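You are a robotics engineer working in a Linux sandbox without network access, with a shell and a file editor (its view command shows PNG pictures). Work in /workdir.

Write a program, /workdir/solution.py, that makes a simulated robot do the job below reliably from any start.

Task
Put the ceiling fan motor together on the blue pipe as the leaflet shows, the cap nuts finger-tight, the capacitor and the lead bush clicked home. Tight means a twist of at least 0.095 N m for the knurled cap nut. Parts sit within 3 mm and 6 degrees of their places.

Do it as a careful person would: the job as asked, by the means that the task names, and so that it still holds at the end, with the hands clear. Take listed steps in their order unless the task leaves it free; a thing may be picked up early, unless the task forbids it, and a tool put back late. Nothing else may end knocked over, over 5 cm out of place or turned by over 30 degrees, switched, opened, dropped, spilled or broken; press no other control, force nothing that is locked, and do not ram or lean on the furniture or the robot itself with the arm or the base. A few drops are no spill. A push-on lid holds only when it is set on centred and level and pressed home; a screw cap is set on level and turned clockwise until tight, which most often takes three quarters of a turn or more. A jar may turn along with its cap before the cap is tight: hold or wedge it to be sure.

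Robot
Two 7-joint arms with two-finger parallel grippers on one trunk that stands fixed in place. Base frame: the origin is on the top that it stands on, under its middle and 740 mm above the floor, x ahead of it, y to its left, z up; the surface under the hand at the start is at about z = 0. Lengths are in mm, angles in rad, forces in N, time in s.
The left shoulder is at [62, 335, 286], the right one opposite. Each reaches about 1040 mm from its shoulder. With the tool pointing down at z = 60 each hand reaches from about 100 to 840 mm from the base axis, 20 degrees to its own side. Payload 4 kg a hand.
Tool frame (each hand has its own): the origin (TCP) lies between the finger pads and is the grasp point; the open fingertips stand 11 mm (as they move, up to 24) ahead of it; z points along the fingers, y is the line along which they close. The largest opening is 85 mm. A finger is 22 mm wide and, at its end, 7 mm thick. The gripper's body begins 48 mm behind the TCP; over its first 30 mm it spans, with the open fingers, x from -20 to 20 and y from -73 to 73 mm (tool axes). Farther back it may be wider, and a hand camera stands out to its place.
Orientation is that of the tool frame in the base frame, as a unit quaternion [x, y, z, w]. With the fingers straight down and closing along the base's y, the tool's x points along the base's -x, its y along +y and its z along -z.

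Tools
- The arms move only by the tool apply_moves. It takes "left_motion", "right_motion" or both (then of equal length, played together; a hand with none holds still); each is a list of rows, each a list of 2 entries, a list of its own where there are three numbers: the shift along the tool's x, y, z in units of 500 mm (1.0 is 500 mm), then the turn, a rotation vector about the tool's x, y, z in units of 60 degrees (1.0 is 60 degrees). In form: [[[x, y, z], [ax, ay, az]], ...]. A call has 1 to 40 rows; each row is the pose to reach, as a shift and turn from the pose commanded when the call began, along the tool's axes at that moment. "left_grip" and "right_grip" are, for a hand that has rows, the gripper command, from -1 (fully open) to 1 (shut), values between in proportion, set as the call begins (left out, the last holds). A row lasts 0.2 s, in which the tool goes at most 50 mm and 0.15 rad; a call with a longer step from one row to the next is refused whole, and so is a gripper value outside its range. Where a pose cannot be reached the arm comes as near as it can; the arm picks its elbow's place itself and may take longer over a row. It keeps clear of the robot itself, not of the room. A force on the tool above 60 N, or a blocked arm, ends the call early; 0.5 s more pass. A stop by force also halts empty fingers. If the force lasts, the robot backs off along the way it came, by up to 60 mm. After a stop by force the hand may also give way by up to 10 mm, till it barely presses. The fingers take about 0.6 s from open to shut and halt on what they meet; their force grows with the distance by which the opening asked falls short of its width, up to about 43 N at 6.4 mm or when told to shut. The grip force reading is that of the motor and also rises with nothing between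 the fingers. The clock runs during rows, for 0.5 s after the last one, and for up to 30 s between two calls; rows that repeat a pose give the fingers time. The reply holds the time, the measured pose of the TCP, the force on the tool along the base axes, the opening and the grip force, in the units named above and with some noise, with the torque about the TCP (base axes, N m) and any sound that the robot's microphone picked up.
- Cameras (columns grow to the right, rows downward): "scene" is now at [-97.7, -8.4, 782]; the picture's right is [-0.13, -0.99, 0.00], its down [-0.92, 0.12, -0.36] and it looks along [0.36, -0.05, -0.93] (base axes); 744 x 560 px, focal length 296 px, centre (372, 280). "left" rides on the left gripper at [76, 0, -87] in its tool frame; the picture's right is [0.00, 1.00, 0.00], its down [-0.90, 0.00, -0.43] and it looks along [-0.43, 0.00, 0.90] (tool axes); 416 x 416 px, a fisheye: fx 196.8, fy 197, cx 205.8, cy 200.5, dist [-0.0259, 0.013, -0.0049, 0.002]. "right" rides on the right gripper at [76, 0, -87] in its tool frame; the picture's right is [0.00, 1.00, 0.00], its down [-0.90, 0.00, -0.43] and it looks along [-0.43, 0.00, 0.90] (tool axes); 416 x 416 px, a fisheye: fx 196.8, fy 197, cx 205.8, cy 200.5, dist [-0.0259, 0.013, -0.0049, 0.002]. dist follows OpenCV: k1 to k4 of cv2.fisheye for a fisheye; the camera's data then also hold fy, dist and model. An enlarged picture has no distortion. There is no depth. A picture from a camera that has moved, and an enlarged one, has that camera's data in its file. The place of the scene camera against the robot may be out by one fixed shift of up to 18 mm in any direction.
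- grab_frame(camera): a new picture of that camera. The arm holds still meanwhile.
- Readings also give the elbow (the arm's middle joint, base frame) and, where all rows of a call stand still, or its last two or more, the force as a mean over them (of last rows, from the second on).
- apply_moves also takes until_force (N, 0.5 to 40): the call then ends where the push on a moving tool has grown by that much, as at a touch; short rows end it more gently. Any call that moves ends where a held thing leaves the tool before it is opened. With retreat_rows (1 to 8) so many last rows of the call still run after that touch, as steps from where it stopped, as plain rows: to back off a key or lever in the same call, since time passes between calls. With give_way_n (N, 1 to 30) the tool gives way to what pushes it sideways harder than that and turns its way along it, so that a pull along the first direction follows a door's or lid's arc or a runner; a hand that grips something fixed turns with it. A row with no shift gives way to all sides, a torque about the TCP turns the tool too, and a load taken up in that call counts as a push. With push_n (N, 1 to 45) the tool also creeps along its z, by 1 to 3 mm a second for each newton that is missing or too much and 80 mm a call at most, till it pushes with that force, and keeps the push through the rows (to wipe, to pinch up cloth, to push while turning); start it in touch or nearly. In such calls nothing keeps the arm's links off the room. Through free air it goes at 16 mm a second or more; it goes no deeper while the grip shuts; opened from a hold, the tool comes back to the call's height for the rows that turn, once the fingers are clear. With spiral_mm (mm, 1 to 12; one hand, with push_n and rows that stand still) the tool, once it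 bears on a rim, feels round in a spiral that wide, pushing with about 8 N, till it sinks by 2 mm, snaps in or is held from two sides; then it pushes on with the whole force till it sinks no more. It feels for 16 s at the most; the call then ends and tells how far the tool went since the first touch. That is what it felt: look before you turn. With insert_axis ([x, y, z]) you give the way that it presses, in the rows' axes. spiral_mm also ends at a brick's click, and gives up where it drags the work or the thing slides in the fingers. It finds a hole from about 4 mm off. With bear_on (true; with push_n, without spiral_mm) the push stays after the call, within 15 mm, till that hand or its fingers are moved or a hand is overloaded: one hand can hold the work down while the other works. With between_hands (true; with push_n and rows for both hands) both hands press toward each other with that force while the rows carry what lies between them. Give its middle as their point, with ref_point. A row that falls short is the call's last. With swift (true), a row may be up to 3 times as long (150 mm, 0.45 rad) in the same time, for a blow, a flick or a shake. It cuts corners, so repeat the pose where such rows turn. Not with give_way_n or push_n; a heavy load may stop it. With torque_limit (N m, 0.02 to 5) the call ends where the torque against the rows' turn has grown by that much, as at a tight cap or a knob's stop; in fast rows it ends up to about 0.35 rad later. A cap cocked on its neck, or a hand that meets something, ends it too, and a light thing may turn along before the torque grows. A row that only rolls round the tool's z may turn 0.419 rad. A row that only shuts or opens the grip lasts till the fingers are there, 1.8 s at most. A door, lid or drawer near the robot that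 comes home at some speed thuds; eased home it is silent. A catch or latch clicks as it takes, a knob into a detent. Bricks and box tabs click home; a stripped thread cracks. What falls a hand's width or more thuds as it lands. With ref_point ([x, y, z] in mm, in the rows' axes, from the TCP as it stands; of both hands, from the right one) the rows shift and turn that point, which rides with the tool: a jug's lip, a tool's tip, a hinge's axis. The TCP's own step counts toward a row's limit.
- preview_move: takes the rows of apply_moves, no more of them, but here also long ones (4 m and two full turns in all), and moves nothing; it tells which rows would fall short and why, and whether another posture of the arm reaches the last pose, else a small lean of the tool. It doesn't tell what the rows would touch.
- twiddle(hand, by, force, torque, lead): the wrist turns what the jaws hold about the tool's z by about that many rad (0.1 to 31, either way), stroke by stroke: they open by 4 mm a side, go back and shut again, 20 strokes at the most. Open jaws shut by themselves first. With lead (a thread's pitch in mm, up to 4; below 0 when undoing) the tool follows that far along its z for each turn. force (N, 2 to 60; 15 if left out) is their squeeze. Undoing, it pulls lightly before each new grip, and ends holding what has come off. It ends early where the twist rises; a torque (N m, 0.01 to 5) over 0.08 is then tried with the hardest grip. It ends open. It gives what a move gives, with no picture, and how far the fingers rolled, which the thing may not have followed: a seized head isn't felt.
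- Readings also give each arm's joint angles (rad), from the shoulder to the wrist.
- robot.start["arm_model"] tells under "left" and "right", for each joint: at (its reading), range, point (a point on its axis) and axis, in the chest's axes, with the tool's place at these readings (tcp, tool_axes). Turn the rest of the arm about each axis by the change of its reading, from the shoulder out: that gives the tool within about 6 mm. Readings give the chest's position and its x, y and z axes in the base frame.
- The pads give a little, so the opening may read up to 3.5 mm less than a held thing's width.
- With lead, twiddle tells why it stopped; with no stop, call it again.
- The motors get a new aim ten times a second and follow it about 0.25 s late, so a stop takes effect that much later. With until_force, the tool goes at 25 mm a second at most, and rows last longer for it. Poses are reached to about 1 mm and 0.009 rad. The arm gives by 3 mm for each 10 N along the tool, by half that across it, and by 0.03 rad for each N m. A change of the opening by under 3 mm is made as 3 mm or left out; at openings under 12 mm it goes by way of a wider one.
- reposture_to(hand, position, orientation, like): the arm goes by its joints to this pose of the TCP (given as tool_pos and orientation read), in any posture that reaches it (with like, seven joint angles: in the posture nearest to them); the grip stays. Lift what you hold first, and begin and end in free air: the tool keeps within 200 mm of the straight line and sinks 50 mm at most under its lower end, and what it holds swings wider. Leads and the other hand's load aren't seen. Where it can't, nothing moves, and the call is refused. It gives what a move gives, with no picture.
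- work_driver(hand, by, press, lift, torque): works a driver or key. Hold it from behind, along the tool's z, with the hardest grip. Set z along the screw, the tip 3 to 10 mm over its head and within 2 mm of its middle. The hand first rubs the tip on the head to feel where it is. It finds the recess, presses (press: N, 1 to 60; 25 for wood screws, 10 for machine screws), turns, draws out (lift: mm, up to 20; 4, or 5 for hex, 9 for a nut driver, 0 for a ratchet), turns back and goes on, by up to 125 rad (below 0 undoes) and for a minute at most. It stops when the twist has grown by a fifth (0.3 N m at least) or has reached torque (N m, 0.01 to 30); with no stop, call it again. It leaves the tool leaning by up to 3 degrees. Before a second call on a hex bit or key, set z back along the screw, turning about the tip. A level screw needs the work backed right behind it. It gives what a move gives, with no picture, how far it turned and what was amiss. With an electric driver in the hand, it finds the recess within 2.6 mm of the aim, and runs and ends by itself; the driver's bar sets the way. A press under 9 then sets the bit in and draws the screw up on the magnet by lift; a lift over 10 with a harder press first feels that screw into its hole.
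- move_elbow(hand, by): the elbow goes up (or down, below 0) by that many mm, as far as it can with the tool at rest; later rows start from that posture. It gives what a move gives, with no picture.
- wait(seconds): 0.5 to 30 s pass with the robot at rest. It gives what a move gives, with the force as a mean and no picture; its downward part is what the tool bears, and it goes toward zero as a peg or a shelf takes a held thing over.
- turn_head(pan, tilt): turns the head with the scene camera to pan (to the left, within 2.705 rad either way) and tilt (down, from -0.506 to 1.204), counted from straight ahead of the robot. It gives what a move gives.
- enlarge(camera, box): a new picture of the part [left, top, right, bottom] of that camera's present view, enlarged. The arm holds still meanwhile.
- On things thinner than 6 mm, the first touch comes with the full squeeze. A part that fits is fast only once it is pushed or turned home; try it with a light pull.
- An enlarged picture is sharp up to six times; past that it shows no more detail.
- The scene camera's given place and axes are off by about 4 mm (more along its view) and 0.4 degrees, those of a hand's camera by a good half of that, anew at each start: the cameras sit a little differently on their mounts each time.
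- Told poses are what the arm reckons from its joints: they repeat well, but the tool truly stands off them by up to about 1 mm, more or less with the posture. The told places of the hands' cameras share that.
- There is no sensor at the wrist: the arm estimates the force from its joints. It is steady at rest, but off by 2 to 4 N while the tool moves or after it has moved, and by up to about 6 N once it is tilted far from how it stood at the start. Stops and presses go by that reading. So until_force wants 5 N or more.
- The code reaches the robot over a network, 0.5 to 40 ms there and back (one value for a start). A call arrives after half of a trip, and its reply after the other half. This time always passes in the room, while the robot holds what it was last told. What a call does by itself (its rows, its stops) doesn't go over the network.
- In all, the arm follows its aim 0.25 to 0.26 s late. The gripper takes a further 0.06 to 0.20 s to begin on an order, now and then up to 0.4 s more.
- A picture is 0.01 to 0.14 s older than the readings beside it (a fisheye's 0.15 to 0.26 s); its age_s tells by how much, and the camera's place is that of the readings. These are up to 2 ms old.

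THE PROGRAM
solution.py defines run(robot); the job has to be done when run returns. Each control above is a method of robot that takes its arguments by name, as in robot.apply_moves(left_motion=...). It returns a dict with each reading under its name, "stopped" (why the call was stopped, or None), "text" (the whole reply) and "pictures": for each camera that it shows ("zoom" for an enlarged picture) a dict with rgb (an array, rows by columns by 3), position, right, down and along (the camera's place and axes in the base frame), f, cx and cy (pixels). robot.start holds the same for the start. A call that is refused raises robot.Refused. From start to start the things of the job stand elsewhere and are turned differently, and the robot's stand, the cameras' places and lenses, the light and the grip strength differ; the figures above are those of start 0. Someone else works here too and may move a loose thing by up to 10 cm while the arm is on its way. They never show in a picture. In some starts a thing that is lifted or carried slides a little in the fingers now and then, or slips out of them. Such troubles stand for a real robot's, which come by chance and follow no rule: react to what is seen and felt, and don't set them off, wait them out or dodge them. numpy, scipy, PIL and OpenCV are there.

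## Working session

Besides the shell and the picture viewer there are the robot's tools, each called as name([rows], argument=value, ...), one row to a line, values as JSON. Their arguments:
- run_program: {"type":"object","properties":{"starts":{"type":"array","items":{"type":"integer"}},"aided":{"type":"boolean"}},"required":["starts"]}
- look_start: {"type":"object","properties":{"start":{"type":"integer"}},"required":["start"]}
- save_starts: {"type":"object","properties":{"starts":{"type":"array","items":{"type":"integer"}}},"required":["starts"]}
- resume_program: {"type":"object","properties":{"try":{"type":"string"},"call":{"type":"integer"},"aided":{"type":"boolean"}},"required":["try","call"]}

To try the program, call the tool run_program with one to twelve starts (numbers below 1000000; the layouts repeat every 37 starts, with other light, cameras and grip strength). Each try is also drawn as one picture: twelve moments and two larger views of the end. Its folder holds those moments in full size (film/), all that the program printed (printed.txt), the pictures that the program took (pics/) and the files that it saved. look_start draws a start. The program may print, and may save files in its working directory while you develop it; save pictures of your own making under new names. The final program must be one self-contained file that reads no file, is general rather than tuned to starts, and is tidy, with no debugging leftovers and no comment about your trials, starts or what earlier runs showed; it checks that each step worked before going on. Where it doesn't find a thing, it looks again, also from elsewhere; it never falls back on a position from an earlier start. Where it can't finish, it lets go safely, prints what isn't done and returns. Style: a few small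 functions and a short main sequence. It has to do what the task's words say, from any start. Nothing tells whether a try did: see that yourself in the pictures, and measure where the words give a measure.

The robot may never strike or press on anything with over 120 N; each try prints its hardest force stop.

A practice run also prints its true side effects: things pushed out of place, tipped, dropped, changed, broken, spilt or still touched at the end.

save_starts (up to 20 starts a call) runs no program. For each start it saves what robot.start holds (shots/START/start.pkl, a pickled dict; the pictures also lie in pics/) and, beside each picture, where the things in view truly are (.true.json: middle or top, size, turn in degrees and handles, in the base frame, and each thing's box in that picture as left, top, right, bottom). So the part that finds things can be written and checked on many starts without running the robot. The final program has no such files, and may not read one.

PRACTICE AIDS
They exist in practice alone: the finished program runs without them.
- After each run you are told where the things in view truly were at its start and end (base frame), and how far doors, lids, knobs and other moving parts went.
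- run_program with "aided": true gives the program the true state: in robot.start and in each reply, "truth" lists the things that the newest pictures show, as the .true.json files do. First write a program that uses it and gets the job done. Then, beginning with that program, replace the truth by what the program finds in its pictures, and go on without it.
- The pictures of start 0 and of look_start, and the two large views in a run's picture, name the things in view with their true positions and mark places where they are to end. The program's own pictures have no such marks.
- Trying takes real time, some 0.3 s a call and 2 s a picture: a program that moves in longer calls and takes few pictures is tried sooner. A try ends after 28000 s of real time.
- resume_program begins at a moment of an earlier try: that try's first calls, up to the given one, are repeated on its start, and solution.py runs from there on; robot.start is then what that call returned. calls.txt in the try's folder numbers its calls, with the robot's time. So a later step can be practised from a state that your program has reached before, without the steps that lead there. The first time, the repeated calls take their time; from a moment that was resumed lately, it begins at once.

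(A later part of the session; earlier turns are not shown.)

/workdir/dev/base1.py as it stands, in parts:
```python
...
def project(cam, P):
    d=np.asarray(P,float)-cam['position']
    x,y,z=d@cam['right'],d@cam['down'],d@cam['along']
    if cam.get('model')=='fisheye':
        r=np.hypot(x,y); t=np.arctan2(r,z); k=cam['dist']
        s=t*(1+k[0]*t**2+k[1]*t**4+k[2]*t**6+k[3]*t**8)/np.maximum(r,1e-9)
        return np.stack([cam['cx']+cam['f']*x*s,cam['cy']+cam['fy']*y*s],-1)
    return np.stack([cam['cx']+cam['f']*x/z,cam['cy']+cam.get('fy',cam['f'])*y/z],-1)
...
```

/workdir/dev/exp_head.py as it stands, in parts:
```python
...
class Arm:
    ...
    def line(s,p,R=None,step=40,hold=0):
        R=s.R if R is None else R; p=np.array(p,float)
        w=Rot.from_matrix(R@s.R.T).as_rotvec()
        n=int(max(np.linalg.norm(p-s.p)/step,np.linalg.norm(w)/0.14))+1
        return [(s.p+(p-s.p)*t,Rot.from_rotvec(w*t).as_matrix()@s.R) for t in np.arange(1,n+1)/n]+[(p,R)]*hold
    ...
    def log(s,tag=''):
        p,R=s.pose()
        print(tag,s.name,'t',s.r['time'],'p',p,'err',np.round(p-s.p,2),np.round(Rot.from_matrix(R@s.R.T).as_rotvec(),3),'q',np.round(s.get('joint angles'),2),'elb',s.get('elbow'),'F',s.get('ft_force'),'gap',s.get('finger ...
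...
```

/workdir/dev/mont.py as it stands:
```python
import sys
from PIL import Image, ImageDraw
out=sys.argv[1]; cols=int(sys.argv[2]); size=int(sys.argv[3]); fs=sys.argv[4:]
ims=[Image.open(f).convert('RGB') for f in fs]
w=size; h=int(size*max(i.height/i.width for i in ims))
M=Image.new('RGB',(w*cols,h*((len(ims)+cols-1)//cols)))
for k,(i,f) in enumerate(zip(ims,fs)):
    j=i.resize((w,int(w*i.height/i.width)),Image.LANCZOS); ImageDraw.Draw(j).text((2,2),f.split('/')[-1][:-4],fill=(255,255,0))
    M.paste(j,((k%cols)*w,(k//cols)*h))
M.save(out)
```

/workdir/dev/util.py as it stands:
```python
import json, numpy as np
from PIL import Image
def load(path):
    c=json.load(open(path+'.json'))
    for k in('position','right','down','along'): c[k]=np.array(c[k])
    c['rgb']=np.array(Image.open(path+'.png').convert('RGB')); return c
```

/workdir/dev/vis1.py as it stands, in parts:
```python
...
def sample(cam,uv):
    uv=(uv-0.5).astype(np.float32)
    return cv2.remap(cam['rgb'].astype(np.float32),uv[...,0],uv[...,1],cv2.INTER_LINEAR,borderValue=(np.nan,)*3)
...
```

```bash
cd /workdir && sed -n 7,12p /tmp/top.txt | cut -c1-100; cat > dev/ortho.py <<'E'
import sys,pickle,glob; sys.path.insert(0,'/workdir/dev')
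import numpy as np, cv2
from base1 import project
from vis1 import sample
def mosaic(tiles,z=10,x=(-150,850),y=(-700,780)):
    P=np.stack([*np.meshgrid(np.arange(*x),np.arange(*y),indexing='ij')],-1).astype(float); P=np.dstack([P,np.full(P.shape[:2],z)])
    M=np.full(P.shape,np.nan,np.float32)
    for t in tiles:
        s=sample(t,project(t,P)); m=np.isnan(M[...,0]); M[m]=s[m]
    return M
if __name__=='__main__':
    from PIL import Image
    ims=[]
    for s in sys.argv[1:]:
        d=pickle.load(open(f'runs/015_start{s}/data.pkl','rb'))
        ims.append(np.nan_to_num(mosaic(d['tiles']))[::-1,::-1].astype(np.uint8))
    M=np.vstack([np.hstack(ims[i:i+2]) for i in range(0,len(ims),2)]); Image.fromarray(M).resize((2000,int(2000*M.shape[0]/M.shape[1])),Image.LANCZOS).save('/tmp/m.png')
E
python3 dev/ortho.py 0 13 16 17
```

```text
  PID USER      PR  NI    VIRT    RES    SHR S  %CPU  %MEM     TIME+ COMMAND
    1 root      10 -10   64736  12768   9976 S   5.0   0.3   0:12.32 process_a+
    2 root      20   0       0      0      0 S   0.0   0.0   0:00.00 kthreadd
    3 root      20   0       0      0      0 S   0.0   0.0   0:00.00 pool_work+
    4 root       0 -20       0      0      0 I   0.0   0.0   0:00.00 kworker/R+
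    5 root       0 -20       0      0      0 I   0.0   0.0   0:00.00 kworker/R+
```

View /tmp/m.png

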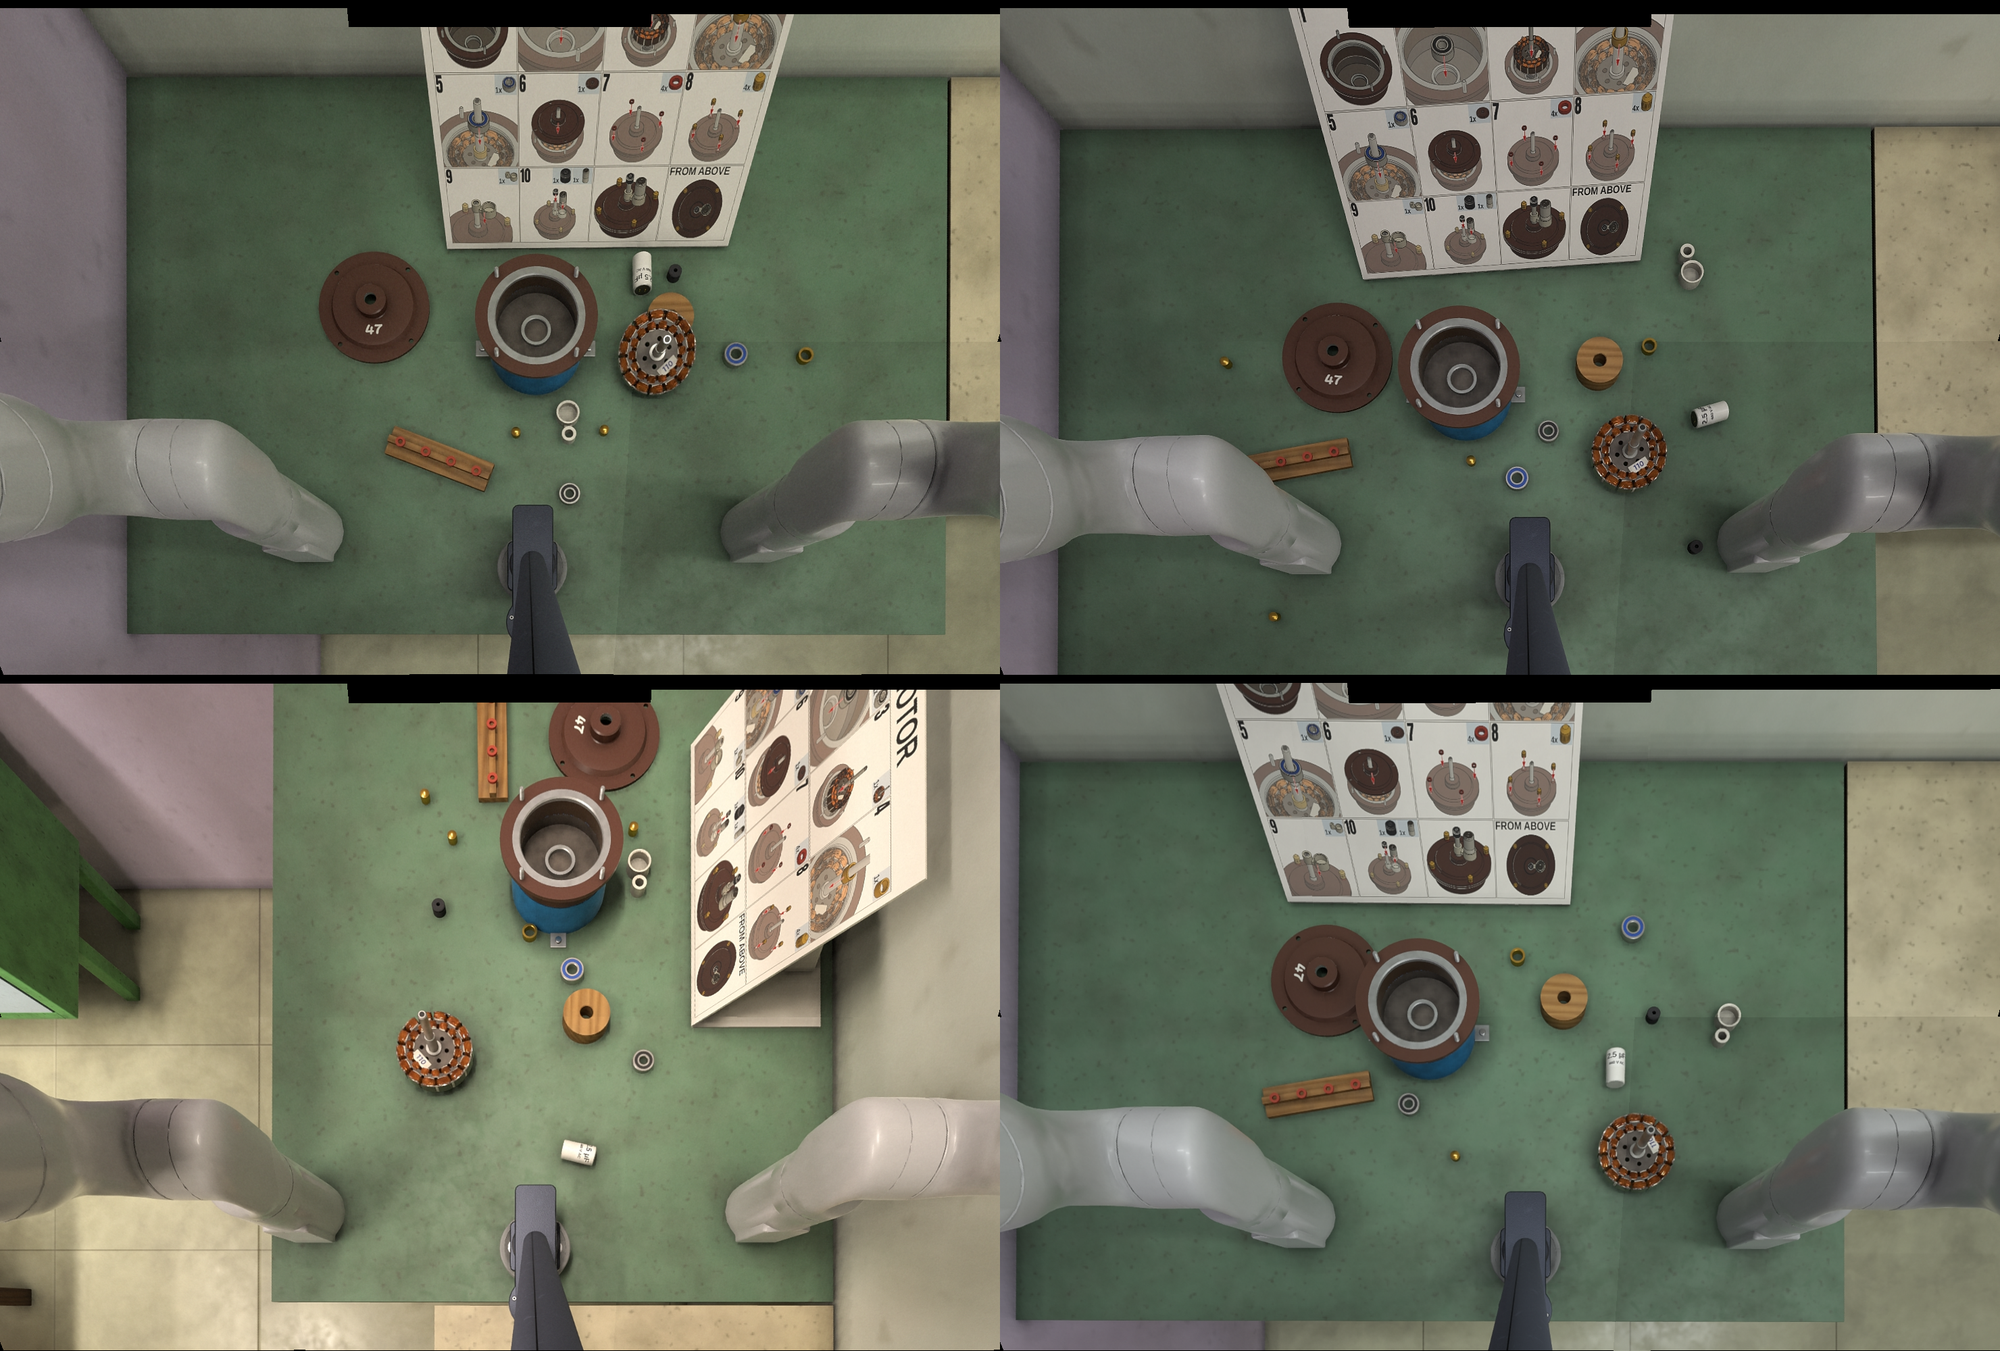

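```bash
cd /workdir && cat > /tmp/c.py <<'E'
import sys,pickle; sys.path.insert(0,'dev')
from ortho import *
from PIL import Image
np.set_printoptions(precision=2,suppress=True,linewidth=200)
rows=[]; S=[0,1,3,4,5,6,7,9,12,13,16,17]
kinds=['black-s','blue-s','spacer','nut','washer','bush','clip','running']
for s in S:
    d=pickle.load(open(f'runs/015_start{s}/data.pkl','rb')); M=np.nan_to_num(mosaic(d['tiles']))
    g=(M[...,1]>1.15*M[...,0])&(M[...,1]>1.08*M[...,2]); t=np.median(M[g],0); L=np.log(M+6); print(s,t,np.log(t[[0,2]]/t[1]),'spread',np.percentile((L[...,0]-L[...,1])[g],[2,98]),np.percentile((L[...,2]-L[...,1])[g],[2,98]))
    row=[]
    for k in kinds:
        c=[x['centre'] for x in d['truth'] if k in x['name'] and 'rest' not in x['name']]
        im=np.zeros((80,80,3))
        if c:
            i,j=int(c[0][0]+150),int(c[0][1]+700); p=M[i-40:i+40,j-40:j+40]
            if p.shape==im.shape: im=p/t*[70,105,75]
        row.append(im)
    rows.append(np.vstack(row))
Image.fromarray(np.clip(np.hstack(rows),0,255).astype(np.uint8)).resize((1920,1280),Image.NEAREST).save('/tmp/m.png')
E
python3 /tmp/c.py
```

```text
0 [79.85 95.85 74.22] [-0.18 -0.26] spread [-0.22 -0.13] [-0.28 -0.2 ]
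1 [70.64 85.19 67.  ] [-0.19 -0.24] spread [-0.22 -0.14] [-0.26 -0.18]
3 [ 92.75 110.34  87.44] [-0.17 -0.23] spread [-0.2  -0.13] [-0.25 -0.19]
4 [72.61 86.24 65.5 ] [-0.17 -0.28] spread [-0.2  -0.13] [-0.29 -0.21]
5 [78.74 94.53 75.69] [-0.18 -0.22] spread [-0.21 -0.13] [-0.24 -0.17]
6 [77.84 94.63 75.48] [-0.2  -0.23] spread [-0.22 -0.14] [-0.25 -0.17]
7 [103.88 127.2  100.57] [-0.2  -0.23] spread [-0.23 -0.15] [-0.26 -0.18]
9 [108.08 128.38  96.87] [-0.17 -0.28] spread [-0.2  -0.13] [-0.3  -0.23]
12 [ 88.38 109.87  89.72] [-0.22 -0.2 ] spread [-0.25 -0.15] [-0.23 -0.14]
13 [72.09 87.06 71.15] [-0.19 -0.2 ] spread [-0.22 -0.14] [-0.23 -0.15]
16 [107.14 124.75  93.21] [-0.15 -0.29] spread [-0.33 -0.13] [-0.63 -0.25]
17 [ 81.46 101.3   82.67] [-0.22 -0.2 ] spread [-0.24 -0.16] [-0.22 -0.15]
```

View /tmp/m.png

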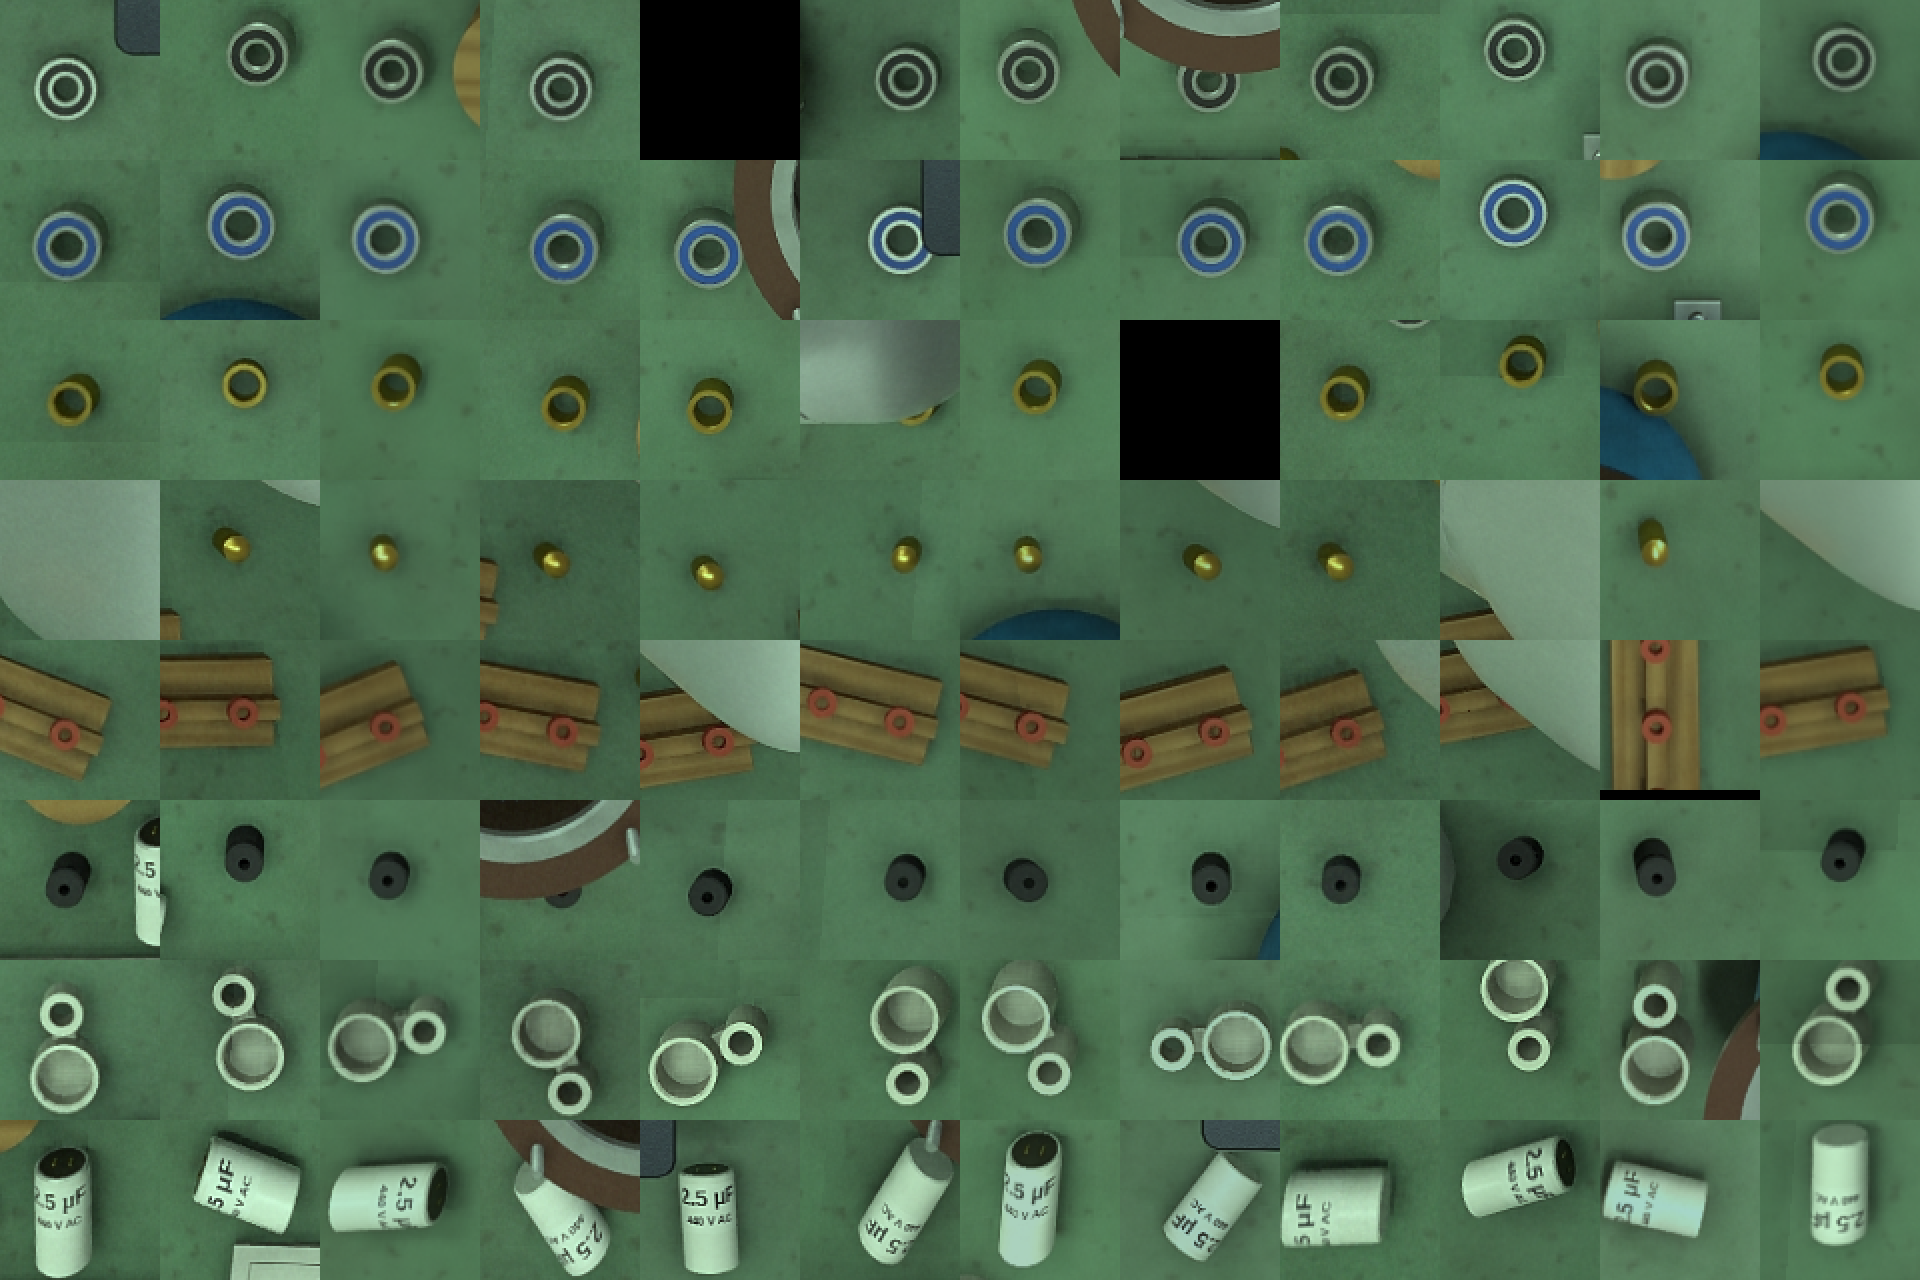

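```bash
cd /workdir && cat > /tmp/c.py <<'E'
import sys,pickle,glob; sys.path.insert(0,'dev')
from ortho import *
from util import load
from PIL import Image, ImageDraw
def feats(M):
    L=np.log(cv2.GaussianBlur(M,(0,0),0.7)+4); u,v=L[...,0]-L[...,1],L[...,2]-L[...,1]
    g=np.hypot(u+.2,v+.24)<.12
    return u-np.median(u[g])-.2,v-np.median(v[g])-.24,L[...,1]-np.median(L[...,1][g]),(np.median(u[g]),np.median(v[g]))
def scatter(Ms):
    im=np.full((800,900,3),255,np.uint8)
    for M in Ms:
        u,v,l,t=feats(M); print(np.round(t,2),end=' ')
        e=cv2.GaussianBlur(np.hypot(*np.gradient(u))+np.hypot(*np.gradient(v)),(0,0),.7)<.09
        x=np.clip((u[e]+.8)*400,0,899).astype(int); y=np.clip((.9-v[e])*266,0,799).astype(int); im[y,x]=M[e]
    I=Image.fromarray(im); d=ImageDraw.Draw(I)
    for u in np.arange(-.8,1.4,.2): d.line([((u+.8)*400,0),((u+.8)*400,800)],fill=(200,200,200)); d.text(((u+.8)*400+2,2),'%.1f'%u,fill=0)
    for v in np.arange(-2,1,.2): d.line([(0,(.9-v)*266),(900,(.9-v)*266)],fill=(200,200,200)); d.text((2,(.9-v)*266),'%.1f'%v,fill=0)
    return np.array(I)
A=[np.nan_to_num(mosaic(pickle.load(open(f'runs/015_start{s}/data.pkl','rb'))['tiles'],x=(50,480),y=(-420,420))) for s in(0,1,3,4,7,9,12,13)]
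B=[load(f[:-4])['rgb'].astype(np.float32) for f in sorted(glob.glob('runs/004_start0/pics/0*_zoom.png'))[6:]]
Image.fromarray(np.hstack([scatter(A),scatter(B)])).save('/tmp/m.png')
E
python3 /tmp/c.py
```

```text
[-0.17 -0.24] [-0.18 -0.22] [-0.16 -0.21] [-0.15 -0.25] [-0.19 -0.22] [-0.15 -0.26] [-0.21 -0.19] [-0.18 -0.19] [-0.15 -0.22] [-0.17 -0.25] [-0.16 -0.22] [-0.15 -0.24] [-0.17 -0.25] [-0.16 -0.25] [-0.16 -0.25] [-0.18 -0.25] [-0.17 -0.23] [-0.18 -0.25] [-0.17 -0.23] [-0.17 -0.23] [-0.16 -0.22] 
```

View /tmp/m.png

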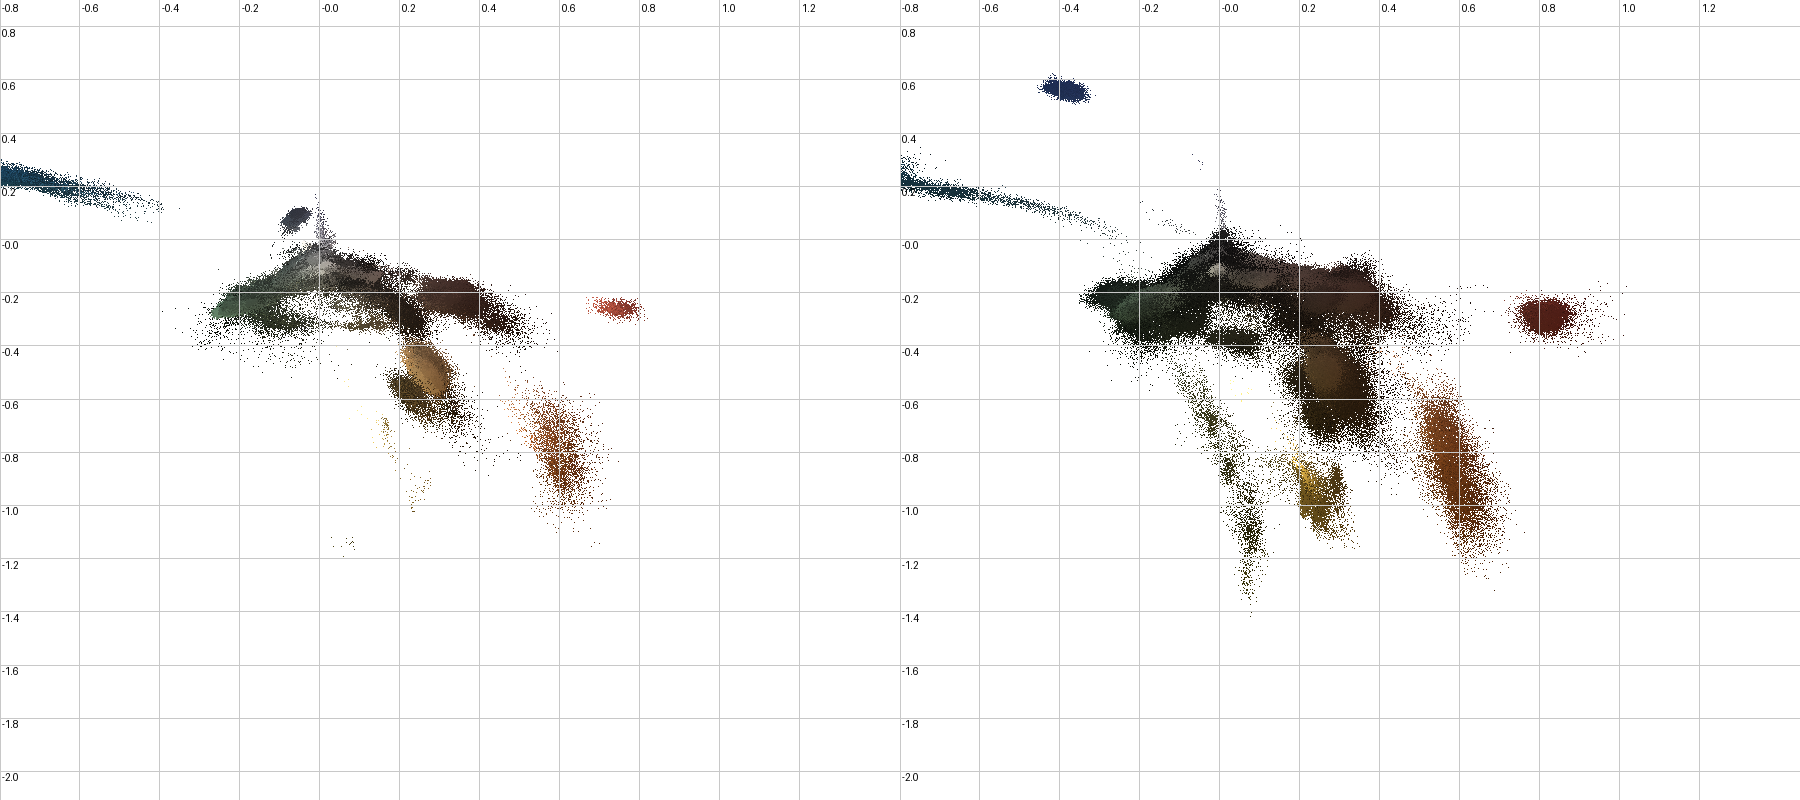

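```bash
cd /workdir && ls runs/009_start18/pics/*zoom.png | xargs -n1 basename | tr '\n' ' '; echo; ls runs/010_start18/pics/*zoom.png | xargs -n1 basename | tr '\n' ' '; python3 dev/mont.py /tmp/m.png 8 250 $(ls runs/009_start18/pics/*zoom.png | tail -22 | head -18) $(ls runs/010_start18/pics/*zoom.png | tail -26 | head -22)
```

```text
013_zoom.png 015_zoom.png 018_zoom.png 021_zoom.png 043_zoom.png 045_zoom.png 053_zoom.png 054_zoom.png 058_zoom.png 062_zoom.png 071_zoom.png 072_zoom.png 079_zoom.png 080_zoom.png 082_zoom.png 090_zoom.png 096_zoom.png 100_zoom.png 102_zoom.png 109_zoom.png 110_zoom.png 117_zoom.png 120_zoom.png 124_zoom.png 127_zoom.png 133_zoom.png 134_zoom.png 139_zoom.png 143_zoom.png 
161_zoom.png 164_zoom.png 166_zoom.png 168_zoom.png 169_zoom.png 172_zoom.png 181_zoom.png 182_zoom.png 188_zoom.png 206_zoom.png 208_zoom.png 216_zoom.png 217_zoom.png 221_zoom.png 224_zoom.png 229_zoom.png 231_zoom.png 238_zoom.png 243_zoom.png 250_zoom.png 252_zoom.png 256_zoom.png 258_zoom.png 265_zoom.png 266_zoom.png 270_zoom.png 273_zoom.png 278_zoom.png 280_zoom.png 287_zoom.png 291_zoom.png 298_zoom.png 300_zoom.png 
```

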